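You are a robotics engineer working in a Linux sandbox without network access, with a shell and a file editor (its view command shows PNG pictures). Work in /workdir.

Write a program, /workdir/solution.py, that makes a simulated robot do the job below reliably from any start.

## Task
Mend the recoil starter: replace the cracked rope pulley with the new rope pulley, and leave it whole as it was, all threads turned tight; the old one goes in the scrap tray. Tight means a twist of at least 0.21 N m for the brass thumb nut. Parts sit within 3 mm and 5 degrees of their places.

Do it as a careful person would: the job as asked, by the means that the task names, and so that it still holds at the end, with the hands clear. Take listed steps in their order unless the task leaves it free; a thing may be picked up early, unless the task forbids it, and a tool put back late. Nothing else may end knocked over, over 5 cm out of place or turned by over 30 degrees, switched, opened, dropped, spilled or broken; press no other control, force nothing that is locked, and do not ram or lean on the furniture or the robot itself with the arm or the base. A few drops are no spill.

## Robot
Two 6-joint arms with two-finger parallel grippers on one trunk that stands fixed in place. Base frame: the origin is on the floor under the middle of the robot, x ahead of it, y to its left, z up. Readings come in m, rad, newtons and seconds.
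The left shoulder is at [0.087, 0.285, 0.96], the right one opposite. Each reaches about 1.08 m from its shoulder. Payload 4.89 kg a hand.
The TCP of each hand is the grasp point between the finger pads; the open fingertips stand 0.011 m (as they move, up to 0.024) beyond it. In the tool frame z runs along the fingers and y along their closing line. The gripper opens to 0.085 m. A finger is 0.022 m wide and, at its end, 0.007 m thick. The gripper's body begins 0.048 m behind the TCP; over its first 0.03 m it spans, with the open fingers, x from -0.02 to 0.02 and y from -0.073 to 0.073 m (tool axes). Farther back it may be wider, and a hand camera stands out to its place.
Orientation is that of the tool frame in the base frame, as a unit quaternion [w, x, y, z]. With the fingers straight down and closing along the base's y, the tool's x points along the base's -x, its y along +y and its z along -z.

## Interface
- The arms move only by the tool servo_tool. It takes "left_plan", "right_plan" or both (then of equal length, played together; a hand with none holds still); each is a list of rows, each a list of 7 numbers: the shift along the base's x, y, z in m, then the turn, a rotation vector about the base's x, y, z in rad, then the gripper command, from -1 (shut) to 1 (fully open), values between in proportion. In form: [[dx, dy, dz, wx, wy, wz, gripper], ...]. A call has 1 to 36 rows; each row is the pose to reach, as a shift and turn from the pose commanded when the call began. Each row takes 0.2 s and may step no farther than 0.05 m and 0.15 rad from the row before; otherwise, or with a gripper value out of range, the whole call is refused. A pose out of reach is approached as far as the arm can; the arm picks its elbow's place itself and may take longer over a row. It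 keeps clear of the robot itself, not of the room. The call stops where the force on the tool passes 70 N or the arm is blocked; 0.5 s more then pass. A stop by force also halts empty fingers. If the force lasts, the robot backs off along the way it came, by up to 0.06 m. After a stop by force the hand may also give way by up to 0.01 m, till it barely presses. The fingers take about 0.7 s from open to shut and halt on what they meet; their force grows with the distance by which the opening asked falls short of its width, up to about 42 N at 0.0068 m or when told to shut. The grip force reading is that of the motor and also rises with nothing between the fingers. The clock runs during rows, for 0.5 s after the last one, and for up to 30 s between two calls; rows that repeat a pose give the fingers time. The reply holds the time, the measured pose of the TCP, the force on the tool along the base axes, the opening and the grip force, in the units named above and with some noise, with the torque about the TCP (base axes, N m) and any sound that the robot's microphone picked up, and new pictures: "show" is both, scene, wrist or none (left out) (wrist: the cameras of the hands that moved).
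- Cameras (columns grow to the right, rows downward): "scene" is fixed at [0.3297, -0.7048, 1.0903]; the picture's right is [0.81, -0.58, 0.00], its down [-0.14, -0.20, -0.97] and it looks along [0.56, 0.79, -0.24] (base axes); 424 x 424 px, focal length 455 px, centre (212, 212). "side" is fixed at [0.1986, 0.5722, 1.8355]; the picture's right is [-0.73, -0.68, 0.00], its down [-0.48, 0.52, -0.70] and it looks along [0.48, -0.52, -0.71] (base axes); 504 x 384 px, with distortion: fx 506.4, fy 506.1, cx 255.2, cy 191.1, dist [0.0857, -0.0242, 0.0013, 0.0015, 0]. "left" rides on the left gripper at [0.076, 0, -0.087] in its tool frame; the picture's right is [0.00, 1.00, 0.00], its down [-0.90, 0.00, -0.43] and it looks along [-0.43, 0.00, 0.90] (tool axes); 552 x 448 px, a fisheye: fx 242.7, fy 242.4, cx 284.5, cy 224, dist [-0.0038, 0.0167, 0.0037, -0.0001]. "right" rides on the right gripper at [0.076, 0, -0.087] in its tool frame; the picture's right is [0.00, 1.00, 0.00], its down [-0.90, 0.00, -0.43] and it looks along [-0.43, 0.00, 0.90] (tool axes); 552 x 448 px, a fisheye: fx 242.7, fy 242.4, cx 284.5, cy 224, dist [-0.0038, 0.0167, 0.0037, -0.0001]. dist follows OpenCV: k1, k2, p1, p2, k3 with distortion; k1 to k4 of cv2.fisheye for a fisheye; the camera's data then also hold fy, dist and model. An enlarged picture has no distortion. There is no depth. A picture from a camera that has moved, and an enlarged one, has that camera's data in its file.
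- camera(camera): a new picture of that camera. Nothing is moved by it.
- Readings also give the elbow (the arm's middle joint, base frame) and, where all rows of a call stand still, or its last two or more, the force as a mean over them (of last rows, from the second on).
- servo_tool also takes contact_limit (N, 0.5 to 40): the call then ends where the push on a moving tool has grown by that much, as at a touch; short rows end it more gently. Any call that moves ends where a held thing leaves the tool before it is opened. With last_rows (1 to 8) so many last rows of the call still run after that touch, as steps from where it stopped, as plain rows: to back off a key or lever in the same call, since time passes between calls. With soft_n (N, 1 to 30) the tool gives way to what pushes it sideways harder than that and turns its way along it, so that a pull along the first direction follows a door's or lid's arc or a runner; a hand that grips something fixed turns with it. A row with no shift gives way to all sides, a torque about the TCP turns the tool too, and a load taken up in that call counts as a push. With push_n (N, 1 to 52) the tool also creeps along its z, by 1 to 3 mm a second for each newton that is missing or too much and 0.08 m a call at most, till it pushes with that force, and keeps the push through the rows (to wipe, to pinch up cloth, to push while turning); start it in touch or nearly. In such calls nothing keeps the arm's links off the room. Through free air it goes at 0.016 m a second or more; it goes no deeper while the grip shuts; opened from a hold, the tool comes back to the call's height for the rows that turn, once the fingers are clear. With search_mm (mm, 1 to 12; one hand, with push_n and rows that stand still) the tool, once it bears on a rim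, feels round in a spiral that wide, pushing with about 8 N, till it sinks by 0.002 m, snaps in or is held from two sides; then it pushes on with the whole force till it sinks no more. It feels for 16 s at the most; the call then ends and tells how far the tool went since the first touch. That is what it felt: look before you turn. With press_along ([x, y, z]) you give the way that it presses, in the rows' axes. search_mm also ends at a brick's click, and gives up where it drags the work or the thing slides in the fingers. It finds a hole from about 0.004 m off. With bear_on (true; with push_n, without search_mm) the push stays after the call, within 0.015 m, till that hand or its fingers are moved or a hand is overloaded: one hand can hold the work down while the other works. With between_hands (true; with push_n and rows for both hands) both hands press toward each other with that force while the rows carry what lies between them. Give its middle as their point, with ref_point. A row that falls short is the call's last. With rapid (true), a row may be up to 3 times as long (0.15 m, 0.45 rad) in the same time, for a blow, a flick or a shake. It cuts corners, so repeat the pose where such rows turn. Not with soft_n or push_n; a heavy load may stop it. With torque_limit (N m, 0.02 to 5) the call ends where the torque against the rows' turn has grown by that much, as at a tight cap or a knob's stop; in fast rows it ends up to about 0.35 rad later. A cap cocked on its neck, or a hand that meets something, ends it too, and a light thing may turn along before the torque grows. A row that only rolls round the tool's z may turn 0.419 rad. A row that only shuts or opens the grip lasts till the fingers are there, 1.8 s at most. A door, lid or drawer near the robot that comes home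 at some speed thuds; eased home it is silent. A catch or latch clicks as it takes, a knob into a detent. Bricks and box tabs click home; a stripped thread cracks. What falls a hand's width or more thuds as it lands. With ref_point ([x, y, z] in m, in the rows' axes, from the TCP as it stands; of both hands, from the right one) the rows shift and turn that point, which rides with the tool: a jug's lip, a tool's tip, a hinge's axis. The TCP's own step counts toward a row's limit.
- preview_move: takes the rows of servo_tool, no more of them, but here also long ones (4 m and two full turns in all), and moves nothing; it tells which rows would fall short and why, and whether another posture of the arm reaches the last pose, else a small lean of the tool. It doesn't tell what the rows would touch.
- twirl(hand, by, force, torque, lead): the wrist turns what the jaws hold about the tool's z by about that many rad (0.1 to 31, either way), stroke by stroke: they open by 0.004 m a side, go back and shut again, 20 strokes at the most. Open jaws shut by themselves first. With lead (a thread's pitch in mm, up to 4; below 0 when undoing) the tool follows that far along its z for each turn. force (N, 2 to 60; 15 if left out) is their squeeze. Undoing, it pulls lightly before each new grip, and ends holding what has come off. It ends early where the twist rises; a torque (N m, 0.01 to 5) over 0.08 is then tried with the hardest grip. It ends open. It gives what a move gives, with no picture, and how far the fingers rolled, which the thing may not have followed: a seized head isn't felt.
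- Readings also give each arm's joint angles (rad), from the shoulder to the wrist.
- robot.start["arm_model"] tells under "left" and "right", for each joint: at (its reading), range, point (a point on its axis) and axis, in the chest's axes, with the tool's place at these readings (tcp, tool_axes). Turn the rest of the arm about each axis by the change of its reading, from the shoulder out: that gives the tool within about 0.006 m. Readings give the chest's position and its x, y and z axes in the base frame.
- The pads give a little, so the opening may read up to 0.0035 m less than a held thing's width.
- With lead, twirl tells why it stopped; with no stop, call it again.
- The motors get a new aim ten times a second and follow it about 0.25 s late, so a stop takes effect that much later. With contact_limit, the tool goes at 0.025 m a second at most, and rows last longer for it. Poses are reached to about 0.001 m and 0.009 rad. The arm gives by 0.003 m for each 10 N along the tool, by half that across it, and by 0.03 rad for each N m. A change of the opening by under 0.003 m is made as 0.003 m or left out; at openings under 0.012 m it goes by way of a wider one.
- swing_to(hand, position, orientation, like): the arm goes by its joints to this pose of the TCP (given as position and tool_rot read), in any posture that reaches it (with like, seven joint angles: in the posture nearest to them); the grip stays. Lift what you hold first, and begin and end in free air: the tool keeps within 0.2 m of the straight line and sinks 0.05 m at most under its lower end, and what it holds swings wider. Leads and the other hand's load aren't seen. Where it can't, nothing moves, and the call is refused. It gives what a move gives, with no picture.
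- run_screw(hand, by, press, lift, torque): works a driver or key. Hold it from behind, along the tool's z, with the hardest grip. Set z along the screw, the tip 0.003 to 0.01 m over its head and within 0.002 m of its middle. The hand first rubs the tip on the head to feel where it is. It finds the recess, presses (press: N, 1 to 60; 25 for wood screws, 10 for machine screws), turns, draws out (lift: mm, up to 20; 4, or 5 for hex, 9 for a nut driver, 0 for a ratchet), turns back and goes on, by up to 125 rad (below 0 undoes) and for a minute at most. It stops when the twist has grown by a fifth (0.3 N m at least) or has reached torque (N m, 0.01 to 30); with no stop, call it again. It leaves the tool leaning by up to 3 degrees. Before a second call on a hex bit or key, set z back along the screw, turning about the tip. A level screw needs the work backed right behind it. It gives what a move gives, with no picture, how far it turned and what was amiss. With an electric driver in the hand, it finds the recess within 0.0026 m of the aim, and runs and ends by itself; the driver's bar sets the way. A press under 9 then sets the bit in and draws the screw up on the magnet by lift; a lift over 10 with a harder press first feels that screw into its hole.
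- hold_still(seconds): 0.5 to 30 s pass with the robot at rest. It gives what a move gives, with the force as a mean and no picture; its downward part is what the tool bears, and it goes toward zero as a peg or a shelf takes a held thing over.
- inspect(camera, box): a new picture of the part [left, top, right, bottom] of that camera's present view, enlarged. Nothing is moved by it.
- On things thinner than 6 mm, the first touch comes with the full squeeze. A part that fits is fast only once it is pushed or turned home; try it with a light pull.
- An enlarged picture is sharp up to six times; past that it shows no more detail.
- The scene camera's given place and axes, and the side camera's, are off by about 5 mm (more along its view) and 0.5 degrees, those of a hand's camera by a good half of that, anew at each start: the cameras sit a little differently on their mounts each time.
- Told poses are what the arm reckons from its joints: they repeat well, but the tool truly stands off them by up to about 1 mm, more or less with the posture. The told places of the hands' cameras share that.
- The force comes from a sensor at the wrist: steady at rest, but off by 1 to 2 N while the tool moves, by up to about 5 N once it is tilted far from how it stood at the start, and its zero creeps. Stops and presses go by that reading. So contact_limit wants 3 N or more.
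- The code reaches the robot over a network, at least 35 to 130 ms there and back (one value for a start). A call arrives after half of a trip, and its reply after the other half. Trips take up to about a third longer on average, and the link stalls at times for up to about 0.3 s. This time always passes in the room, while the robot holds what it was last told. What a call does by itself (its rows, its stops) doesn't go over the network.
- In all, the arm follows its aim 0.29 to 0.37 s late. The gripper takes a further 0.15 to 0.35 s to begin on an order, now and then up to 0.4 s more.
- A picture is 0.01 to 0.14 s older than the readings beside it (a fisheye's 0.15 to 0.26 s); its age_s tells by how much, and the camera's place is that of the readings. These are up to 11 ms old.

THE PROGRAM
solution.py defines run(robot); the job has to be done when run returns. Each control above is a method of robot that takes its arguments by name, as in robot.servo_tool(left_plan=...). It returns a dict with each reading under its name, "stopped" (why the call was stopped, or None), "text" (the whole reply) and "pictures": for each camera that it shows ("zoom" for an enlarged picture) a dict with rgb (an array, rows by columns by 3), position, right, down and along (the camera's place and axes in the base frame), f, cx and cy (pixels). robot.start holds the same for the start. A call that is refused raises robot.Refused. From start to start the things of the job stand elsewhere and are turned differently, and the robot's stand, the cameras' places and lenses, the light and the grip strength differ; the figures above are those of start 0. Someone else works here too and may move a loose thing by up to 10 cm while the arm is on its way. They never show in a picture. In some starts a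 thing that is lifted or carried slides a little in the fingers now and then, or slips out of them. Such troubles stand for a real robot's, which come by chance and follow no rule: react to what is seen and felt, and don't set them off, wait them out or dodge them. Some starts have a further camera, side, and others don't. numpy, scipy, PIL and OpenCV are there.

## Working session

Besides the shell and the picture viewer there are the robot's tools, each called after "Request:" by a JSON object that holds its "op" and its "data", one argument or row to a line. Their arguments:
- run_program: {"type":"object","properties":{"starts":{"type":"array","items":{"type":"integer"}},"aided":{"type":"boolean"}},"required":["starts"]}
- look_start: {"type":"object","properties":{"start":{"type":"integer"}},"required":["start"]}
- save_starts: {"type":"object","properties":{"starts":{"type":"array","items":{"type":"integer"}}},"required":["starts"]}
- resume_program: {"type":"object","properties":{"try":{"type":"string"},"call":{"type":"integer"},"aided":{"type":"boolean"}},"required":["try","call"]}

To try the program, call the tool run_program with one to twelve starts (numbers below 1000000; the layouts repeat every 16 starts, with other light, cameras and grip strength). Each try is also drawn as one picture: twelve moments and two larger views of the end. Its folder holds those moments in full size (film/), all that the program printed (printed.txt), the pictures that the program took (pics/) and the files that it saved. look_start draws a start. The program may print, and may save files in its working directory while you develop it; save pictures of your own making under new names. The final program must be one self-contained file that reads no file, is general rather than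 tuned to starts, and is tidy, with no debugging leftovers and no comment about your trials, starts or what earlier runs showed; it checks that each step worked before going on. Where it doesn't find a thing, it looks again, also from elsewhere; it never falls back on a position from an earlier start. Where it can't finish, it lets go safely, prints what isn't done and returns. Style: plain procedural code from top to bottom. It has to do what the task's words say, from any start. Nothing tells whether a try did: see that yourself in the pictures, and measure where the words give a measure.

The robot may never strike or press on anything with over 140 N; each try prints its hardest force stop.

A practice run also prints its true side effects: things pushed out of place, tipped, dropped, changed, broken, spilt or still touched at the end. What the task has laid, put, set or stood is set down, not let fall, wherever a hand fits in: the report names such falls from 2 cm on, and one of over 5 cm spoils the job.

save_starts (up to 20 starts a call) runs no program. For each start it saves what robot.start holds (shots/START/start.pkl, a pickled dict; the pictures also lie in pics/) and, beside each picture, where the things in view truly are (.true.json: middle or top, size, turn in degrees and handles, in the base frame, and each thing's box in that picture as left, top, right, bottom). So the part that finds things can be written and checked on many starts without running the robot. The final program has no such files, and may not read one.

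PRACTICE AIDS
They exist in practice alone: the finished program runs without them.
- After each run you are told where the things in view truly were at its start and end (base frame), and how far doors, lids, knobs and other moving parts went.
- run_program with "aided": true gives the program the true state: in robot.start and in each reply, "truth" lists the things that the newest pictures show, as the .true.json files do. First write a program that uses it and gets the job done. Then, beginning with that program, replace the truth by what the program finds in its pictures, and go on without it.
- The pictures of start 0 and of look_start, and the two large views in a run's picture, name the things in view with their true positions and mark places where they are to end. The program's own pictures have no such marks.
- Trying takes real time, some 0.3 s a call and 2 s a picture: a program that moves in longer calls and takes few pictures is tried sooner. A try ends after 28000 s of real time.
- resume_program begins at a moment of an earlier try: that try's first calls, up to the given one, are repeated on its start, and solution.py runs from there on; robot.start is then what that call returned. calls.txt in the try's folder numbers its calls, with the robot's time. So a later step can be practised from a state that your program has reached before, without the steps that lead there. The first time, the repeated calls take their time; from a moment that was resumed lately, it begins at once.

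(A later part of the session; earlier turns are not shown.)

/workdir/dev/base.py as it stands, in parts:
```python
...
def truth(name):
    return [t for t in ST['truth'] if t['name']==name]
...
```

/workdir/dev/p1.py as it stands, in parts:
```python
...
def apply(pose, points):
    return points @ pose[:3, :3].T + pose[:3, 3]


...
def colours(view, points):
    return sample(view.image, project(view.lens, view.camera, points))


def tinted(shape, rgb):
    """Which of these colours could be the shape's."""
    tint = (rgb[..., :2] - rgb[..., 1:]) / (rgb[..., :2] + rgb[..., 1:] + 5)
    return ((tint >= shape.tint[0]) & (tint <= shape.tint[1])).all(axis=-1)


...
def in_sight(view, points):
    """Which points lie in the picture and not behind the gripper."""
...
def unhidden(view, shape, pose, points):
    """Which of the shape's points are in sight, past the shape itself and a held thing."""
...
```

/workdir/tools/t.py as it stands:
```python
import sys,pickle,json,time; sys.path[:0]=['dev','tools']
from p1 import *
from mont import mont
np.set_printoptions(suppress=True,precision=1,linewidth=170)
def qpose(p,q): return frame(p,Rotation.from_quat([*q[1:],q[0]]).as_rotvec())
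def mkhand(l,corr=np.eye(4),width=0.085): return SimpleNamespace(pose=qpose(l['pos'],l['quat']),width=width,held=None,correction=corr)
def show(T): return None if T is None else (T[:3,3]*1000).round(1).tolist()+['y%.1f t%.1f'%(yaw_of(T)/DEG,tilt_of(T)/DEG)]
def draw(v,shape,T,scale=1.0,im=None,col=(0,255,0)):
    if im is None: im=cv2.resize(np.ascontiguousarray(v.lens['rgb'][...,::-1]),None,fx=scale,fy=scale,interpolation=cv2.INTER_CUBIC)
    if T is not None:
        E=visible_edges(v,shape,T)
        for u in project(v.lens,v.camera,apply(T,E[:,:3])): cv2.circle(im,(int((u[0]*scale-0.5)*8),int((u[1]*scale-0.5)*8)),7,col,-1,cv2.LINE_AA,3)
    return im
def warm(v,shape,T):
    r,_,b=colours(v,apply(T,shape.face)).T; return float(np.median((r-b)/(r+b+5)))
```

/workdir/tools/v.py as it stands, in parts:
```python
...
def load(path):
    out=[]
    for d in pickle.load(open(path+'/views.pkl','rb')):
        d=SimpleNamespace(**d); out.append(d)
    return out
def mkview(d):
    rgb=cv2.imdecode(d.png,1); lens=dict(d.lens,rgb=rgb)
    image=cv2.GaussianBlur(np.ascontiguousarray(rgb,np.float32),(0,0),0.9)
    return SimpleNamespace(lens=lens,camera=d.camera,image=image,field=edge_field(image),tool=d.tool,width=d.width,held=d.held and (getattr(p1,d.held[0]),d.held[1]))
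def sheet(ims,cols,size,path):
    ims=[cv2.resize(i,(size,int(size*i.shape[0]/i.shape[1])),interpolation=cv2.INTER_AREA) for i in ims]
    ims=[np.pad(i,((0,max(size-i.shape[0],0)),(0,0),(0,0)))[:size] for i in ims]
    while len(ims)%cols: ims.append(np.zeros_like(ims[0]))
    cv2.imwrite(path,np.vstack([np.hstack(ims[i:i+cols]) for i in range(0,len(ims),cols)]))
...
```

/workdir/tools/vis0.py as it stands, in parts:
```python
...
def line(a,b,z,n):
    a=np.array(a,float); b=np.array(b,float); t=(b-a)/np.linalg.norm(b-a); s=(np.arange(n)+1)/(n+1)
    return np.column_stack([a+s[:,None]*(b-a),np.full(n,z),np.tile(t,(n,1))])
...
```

View /tmp/v.png

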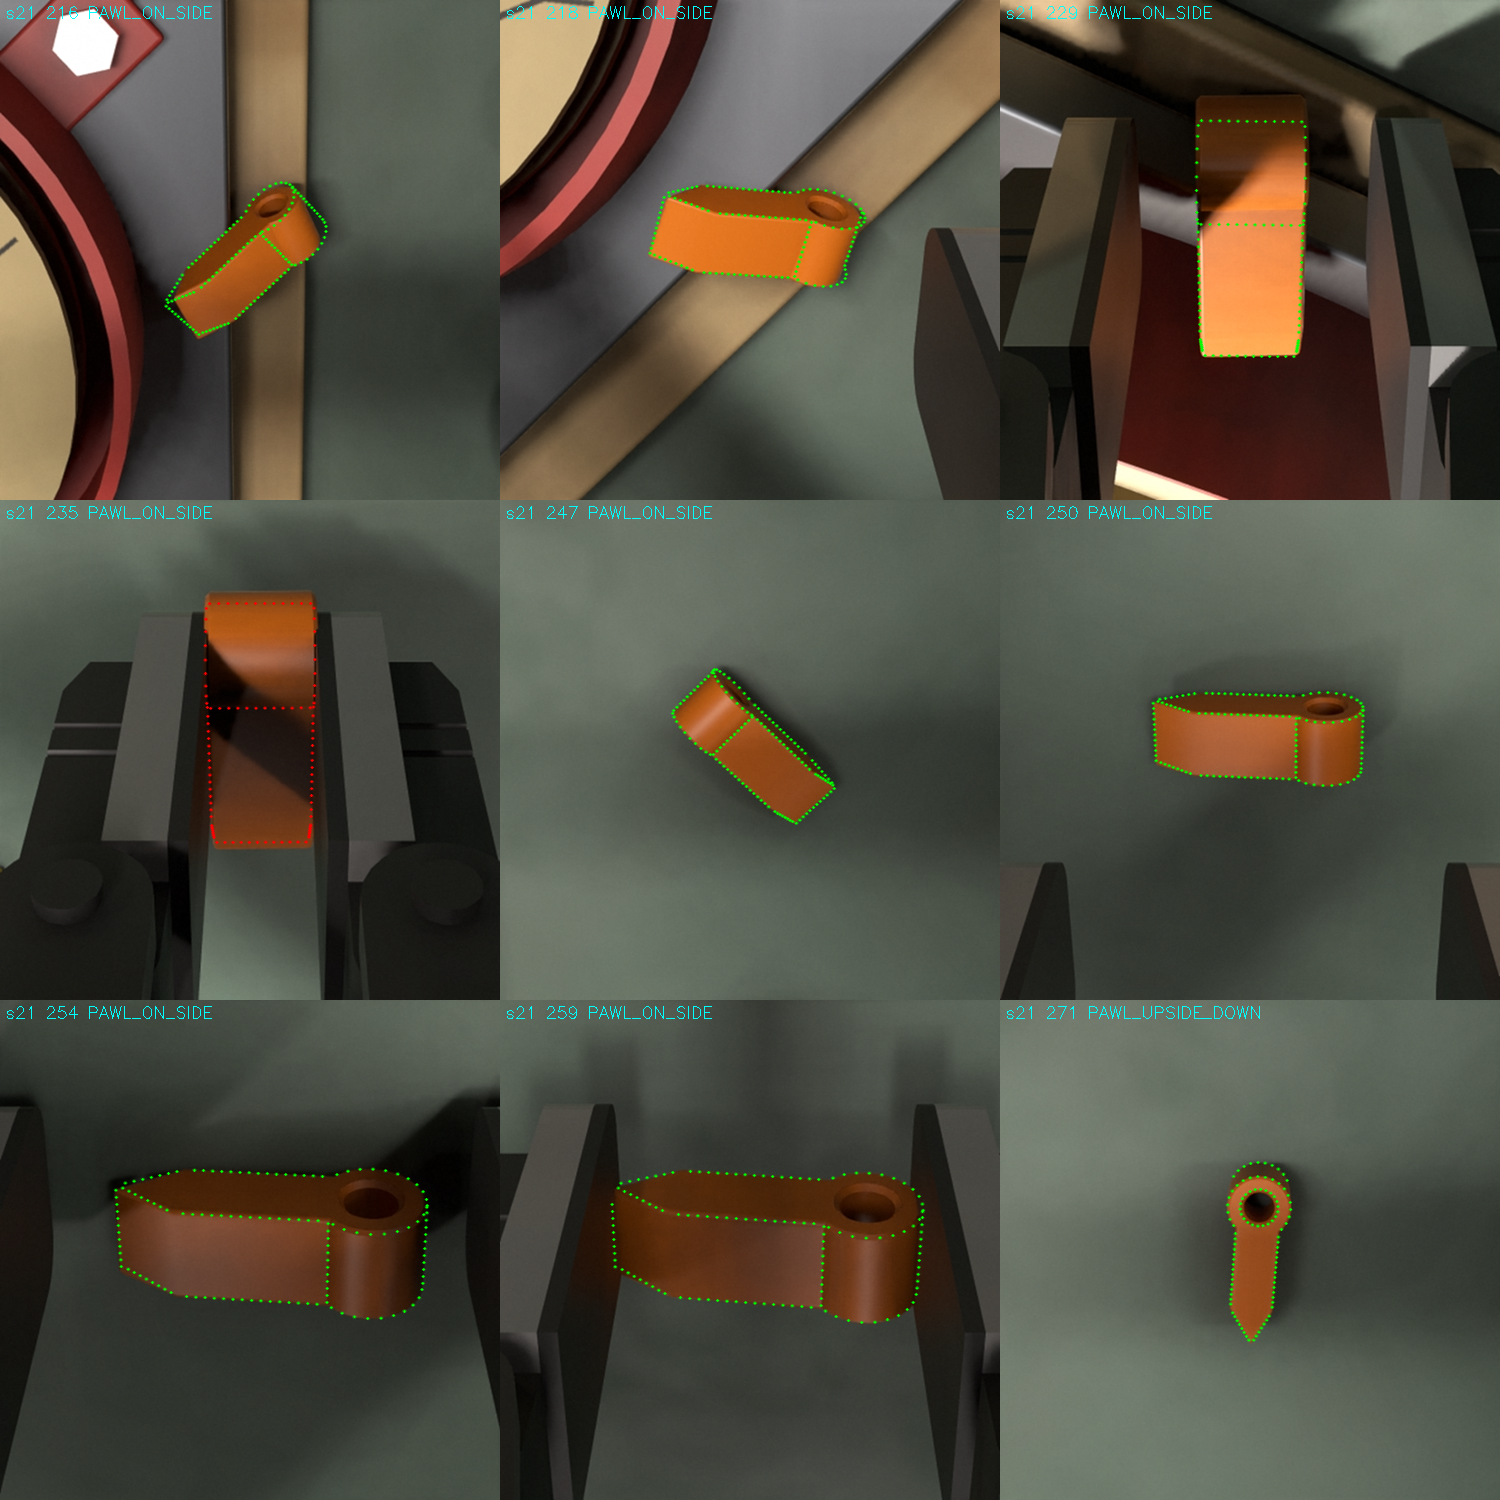

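```bash
cd /workdir && export OMP_NUM_THREADS=1 && cat > tools/tints.py <<'E'
import sys,glob; sys.path[:0]=['dev','tools']
from v import *
import collections
R=collections.defaultdict(list)
for run in sys.argv[1:]:
  for p in sorted(glob.glob('runs/%s_start*'%run)):
    try: D=load(p)
    except Exception: continue
    for d in D:
        if getattr(d,'wide',0) and d.pose is None: continue
        v=mkview(d); sh=getattr(p1,d.shape); T=d.pose if d.pose is not None else d.guess
        f=sh.face[unhidden(v,sh,T,sh.face)]
        if not len(f): continue
        c=np.median(colours(v,apply(T,f)),axis=0); t=(c[:2]-c[1:])/(c[:2]+c[1:]+5)
        if d.pose is None:
            print(p,d.n,d.shape,c.round(),t.round(2),tinted(sh,c))
        else: R[d.shape].append([*t,c.sum()])
for k,a in R.items():
    a=np.array(a); print(k,len(a),np.percentile(a,[0,2,50,98,100],axis=0).T.round(2).tolist())
E
python3 tools/tints.py 019 020 023 | tail -50
```

```text
runs/019_start3 164 NUT [ 99. 102.  69.] [-0.   0.2] False
runs/019_start3 168 NUT [58. 69. 62.] [-0.1  0.1] False
runs/019_start3 171 NUT [ 94. 114. 108.] [-0.1  0. ] False
runs/019_start3 175 NUT [57. 63. 49.] [-0.1  0.1] False
runs/019_start3 180 NUT [43. 41. 33.] [0.  0.1] False
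runs/019_start3 183 NUT [ 95. 109.  67.] [-0.1  0.2] False
runs/019_start3 188 NUT [58. 51. 41.] [0.1 0.1] False
runs/019_start3 193 NUT [51. 53. 27.] [-0.   0.3] False
runs/019_start3 198 NUT [52. 50. 36.] [0.  0.2] False
runs/019_start3 203 NUT [49. 54. 33.] [-0.   0.2] False
runs/019_start4 23 STARTER [119. 101.  82.] [0.1 0.1] False
runs/019_start4 28 STARTER [120.  97.  81.] [0.1 0.1] False
runs/019_start4 36 STARTER [128.  80.  73.] [0.2 0. ] True
runs/019_start4 256 NEW_PULLEY [106. 110.  94.] [-0.   0.1] True
runs/019_start8 204 NEW_PULLEY [129. 120. 100.] [0.  0.1] False
runs/020_start5 124 PAWL [96. 94. 93.] [0. 0.] False
runs/020_start5 151 PAWL [101.  89.  68.] [0.1 0.1] False
runs/020_start5 160 PAWL [134. 120.  88.] [0.1 0.2] False
runs/020_start5 168 PAWL [139. 125.  93.] [0.1 0.1] False
runs/020_start5 176 PAWL [58. 48. 34.] [0.1 0.2] False
runs/020_start5 184 PAWL [95. 82. 59.] [0.1 0.2] False
runs/020_start5 192 PAWL [128. 114.  84.] [0.1 0.2] False
runs/020_start5 200 PAWL [128. 114.  84.] [0.1 0.2] False
runs/023_start21 109 NUT [42. 27.  3.] [0.2 0.7] True
runs/023_start21 235 PAWL_ON_SIDE [34. 25. 21.] [0.2 0.1] False
runs/023_start21 237 PAWL_ON_SIDE [34. 25. 21.] [0.1 0.1] False
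runs/023_start21 239 PAWL_ON_SIDE [34. 25. 21.] [0.1 0.1] False
runs/023_start21 278 PAWL_UPSIDE_DOWN [120.  78.  61.] [0.2 0.1] False
runs/023_start21 293 PAWL_UPSIDE_DOWN [120.  78.  60.] [0.2 0.1] False
runs/023_start21 313 PAWL_UPSIDE_DOWN [112.  75.  60.] [0.2 0.1] False
runs/023_start21 333 PAWL_UPSIDE_DOWN [112.  76.  61.] [0.2 0.1] False
runs/023_start21 353 PAWL_UPSIDE_DOWN [113.  76.  61.] [0.2 0.1] False
runs/023_start21 373 PAWL_UPSIDE_DOWN [123.  84.  67.] [0.2 0.1] False
runs/023_start28 211 PAWL_ON_SIDE [112.  85.  75.] [0.1 0.1] False
runs/023_start28 219 PAWL_ON_SIDE [117.  89.  78.] [0.1 0.1] False
runs/023_start28 227 PAWL_ON_SIDE [102.  77.  67.] [0.1 0.1] False
runs/023_start28 235 PAWL_ON_SIDE [109.  81.  71.] [0.1 0.1] False
runs/023_start28 243 PAWL_ON_SIDE [107.  80.  69.] [0.1 0.1] False
runs/023_start28 251 PAWL_ON_SIDE [110.  82.  71.] [0.1 0.1] False
runs/023_start28 259 PAWL_ON_SIDE [117.  87.  76.] [0.1 0.1] False
STARTER 133 [[0.16, 0.27, 0.36, 0.42, 0.43], [-0.01, -0.01, 0.04, 0.08, 0.09], [196.72, 211.64, 268.88, 381.23, 400.65]]
TRAY 72 [[-0.06, -0.06, -0.01, 0.03, 0.03], [-0.05, -0.05, -0.01, 0.04, 0.05], [106.96, 114.57, 175.18, 345.26, 363.63]]
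NEW_PULLEY 258 [[-0.04, -0.04, 0.0, 0.04, 0.04], [-0.02, -0.02, 0.01, 0.05, 0.06], [396.61, 420.79, 530.77, 762.83, 764.25]]
HOUSING 217 [[0.24, 0.26, 0.36, 0.41, 0.44], [-0.02, -0.01, 0.04, 0.09, 0.1], [210.53, 219.75, 273.13, 352.03, 384.11]]
NUT 207 [[-0.08, -0.07, 0.15, 0.28, 0.32], [-0.0, 0.12, 0.59, 0.69, 0.7], [17.56, 31.8, 106.67, 322.16, 551.81]]
PLATE 172 [[-0.05, -0.05, -0.0, 0.04, 0.06], [-0.02, -0.02, 0.02, 0.09, 0.12], [61.03, 84.12, 280.78, 485.31, 535.52]]
PAWL 397 [[0.19, 0.21, 0.29, 0.4, 0.5], [0.1, 0.16, 0.38, 0.7, 0.75], [40.73, 51.52, 215.45, 443.44, 495.8]]
OLD_PULLEY 102 [[0.01, 0.01, 0.05, 0.1, 0.1], [0.1, 0.11, 0.15, 0.2, 0.2], [234.41, 256.45, 355.93, 430.92, 470.11]]
PAWL_UPSIDE_DOWN 30 [[0.21, 0.25, 0.31, 0.52, 0.57], [0.13, 0.15, 0.37, 0.51, 0.56], [94.09, 119.04, 268.8, 409.04, 414.6]]
PAWL_ON_SIDE 25 [[0.19, 0.19, 0.27, 0.43, 0.46], [0.14, 0.14, 0.25, 0.55, 0.57], [95.16, 96.42, 315.31, 435.73, 481.86]]
```

```bash
cd /workdir && export OMP_NUM_THREADS=1 && cat > tools/hues.py <<'E'
import sys,glob; sys.path[:0]=['dev','tools']
from v import *
import collections
R=collections.defaultdict(list)
def hs(c):
    h=cv2.cvtColor(np.float32(c)[None,None]+2,cv2.COLOR_RGB2HSV)[0,0]; return [(h[0]+180)%360-180,h[1],h[2]]
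for run in sys.argv[1:]:
  for p in sorted(glob.glob('runs/%s_start*'%run)):
    try: D=load(p)
    except Exception: continue
    for d in D:
        if d.pose is None and not (run=='023' and 'PAWL' in d.shape and not getattr(d,'wide',0)): continue
        v=mkview(d); sh=getattr(p1,d.shape); T=d.pose if d.pose is not None else d.guess
        if d.truth is None or (run!='023' and norm(np.array(d.truth['centre'][:2])-T[:2,3])>0.006): continue
        f=sh.face[unhidden(v,sh,T,sh.face)]
        if not len(f): continue
        dist=norm(v.camera[:3,3]-T[:3,3]); k=d.shape.split('_')[0] if 'PULLEY' not in d.shape else d.shape
        R[k+(' far' if dist>0.2 else ' near')].append(hs(np.median(colours(v,apply(T,f)),axis=0)))
        if d.shape=='HOUSING':
            P=apply(T,np.array([(x,y,0) for x in(-.088,.088) for y in np.linspace(-.06,.06,7)]+[(y,x,0) for x in(-.095,.095) for y in np.linspace(-.06,.06,7)]))
            R['wood'].append(hs(np.median(colours(v,P[in_sight(v,P)]),axis=0)))
for k,a in sorted(R.items()):
    a=np.array(a); a=a[np.isfinite(a).all(1)]; q=np.percentile(a,[0,3,50,97,100],axis=0).T; print('%-16s %3d'%(k,len(a)),'hue',q[0].round().tolist(),'sat',q[1].round(2).tolist(),'val',q[2].round().tolist())
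E
python3 tools/hues.py 019 020 023 2>/dev/null; python3 - <<'E'
import sys; sys.path[:0]=['dev','tools']
from v import *
D=load('runs/020_start15'); H=[d for d in D if d.shape=='HOUSING' and d.pose is not None and d.held is None]
ims=[]
def ortho(d,z,R):
    v=mkview(d); ax=np.linspace(-R,R,600); x,y=np.meshgrid(ax,-ax)
    im=colours(v,apply(d.pose,np.dstack([x,y,0*x+z])))[...,::-1].clip(0,255).astype(np.uint8).copy()
    for k in range(-100,101,20):
        p=int((k/1000+R)/2/R*600); cv2.line(im,(p,0),(p,8),(0,255,255)); cv2.putText(im,str(k),(p-12,22),0,.4,(0,255,255)); cv2.line(im,(0,600-p),(8,600-p),(0,255,255)); cv2.putText(im,str(k),(10,604-p),0,.4,(0,255,255))
    return im
N=[d for d in D if d.shape=='NEW_PULLEY' and d.pose is not None and d.held is None]
print([d.n for d in H],[d.n for d in N])
sheet([ortho(H[-5],0.015,0.11),ortho(H[-4],0.015,0.11),ortho(N[1],0.015,0.065)],3,600,'/tmp/v.png')
E
```

```text
HOUSING far      217 hue [-4.0, -0.0, 4.0, 7.0, 8.0] sat [0.4, 0.44, 0.57, 0.64, 0.67] val [116.0, 122.0, 147.0, 175.0, 190.0]
NEW_PULLEY far   151 hue [-179.0, -163.0, 36.0, 172.0, 178.0] sat [0.0, 0.0, 0.05, 0.13, 0.16] val [135.0, 153.0, 187.0, 257.0, 257.0]
NEW_PULLEY near  107 hue [-168.0, -160.0, 37.0, 164.0, 174.0] sat [0.0, 0.01, 0.05, 0.16, 0.17] val [138.0, 144.0, 179.0, 209.0, 229.0]
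NUT far            9 hue [39.0, 39.0, 43.0, 45.0, 45.0] sat [0.7, 0.7, 0.73, 0.77, 0.77] val [96.0, 101.0, 139.0, 198.0, 209.0]
NUT near         178 hue [25.0, 30.0, 40.0, 46.0, 48.0] sat [0.65, 0.73, 0.84, 0.88, 0.9] val [14.0, 22.0, 55.0, 111.0, 256.0]
OLD_PULLEY far    20 hue [40.0, 40.0, 43.0, 47.0, 48.0] sat [0.28, 0.29, 0.31, 0.35, 0.35] val [122.0, 129.0, 138.0, 161.0, 165.0]
OLD_PULLEY near   82 hue [36.0, 36.0, 41.0, 54.0, 56.0] sat [0.2, 0.22, 0.34, 0.44, 0.45] val [94.0, 105.0, 140.0, 172.0, 191.0]
PAWL far          47 hue [6.0, 8.0, 25.0, 31.0, 31.0] sat [0.69, 0.7, 0.77, 0.84, 0.85] val [58.0, 66.0, 206.0, 255.0, 256.0]
PAWL near        414 hue [17.0, 18.0, 23.0, 27.0, 29.0] sat [0.33, 0.45, 0.75, 0.92, 0.94] val [30.0, 36.0, 122.0, 206.0, 253.0]
PLATE far          8 hue [-172.0, -172.0, 60.0, 169.0, 171.0] sat [0.05, 0.05, 0.07, 0.09, 0.09] val [139.0, 139.0, 168.0, 186.0, 187.0]
PLATE near       164 hue [-179.0, -167.0, 57.0, 174.0, 179.0] sat [0.01, 0.02, 0.06, 0.19, 0.32] val [24.0, 34.0, 97.0, 125.0, 135.0]
STARTER far      128 hue [-2.0, -0.0, 4.0, 7.0, 11.0] sat [0.38, 0.45, 0.56, 0.64, 0.67] val [105.0, 119.0, 146.0, 181.0, 195.0]
TRAY far          46 hue [-169.0, -162.0, -143.0, 50.0, 84.0] sat [0.0, 0.01, 0.08, 0.19, 0.21] val [39.0, 46.0, 63.0, 124.0, 131.0]
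TRAY near         14 hue [-160.0, -159.0, -140.0, 135.0, 180.0] sat [0.02, 0.03, 0.08, 0.14, 0.15] val [41.0, 42.0, 57.0, 68.0, 71.0]
wood             217 hue [28.0, 30.0, 35.0, 44.0, 51.0] sat [0.2, 0.27, 0.38, 0.48, 0.51] val [109.0, 116.0, 139.0, 169.0, 197.0]
[30, 90, 109, 128, 149, 236, 257, 280, 305, 324] [26, 219, 222, 232, 239, 242, 255]
```

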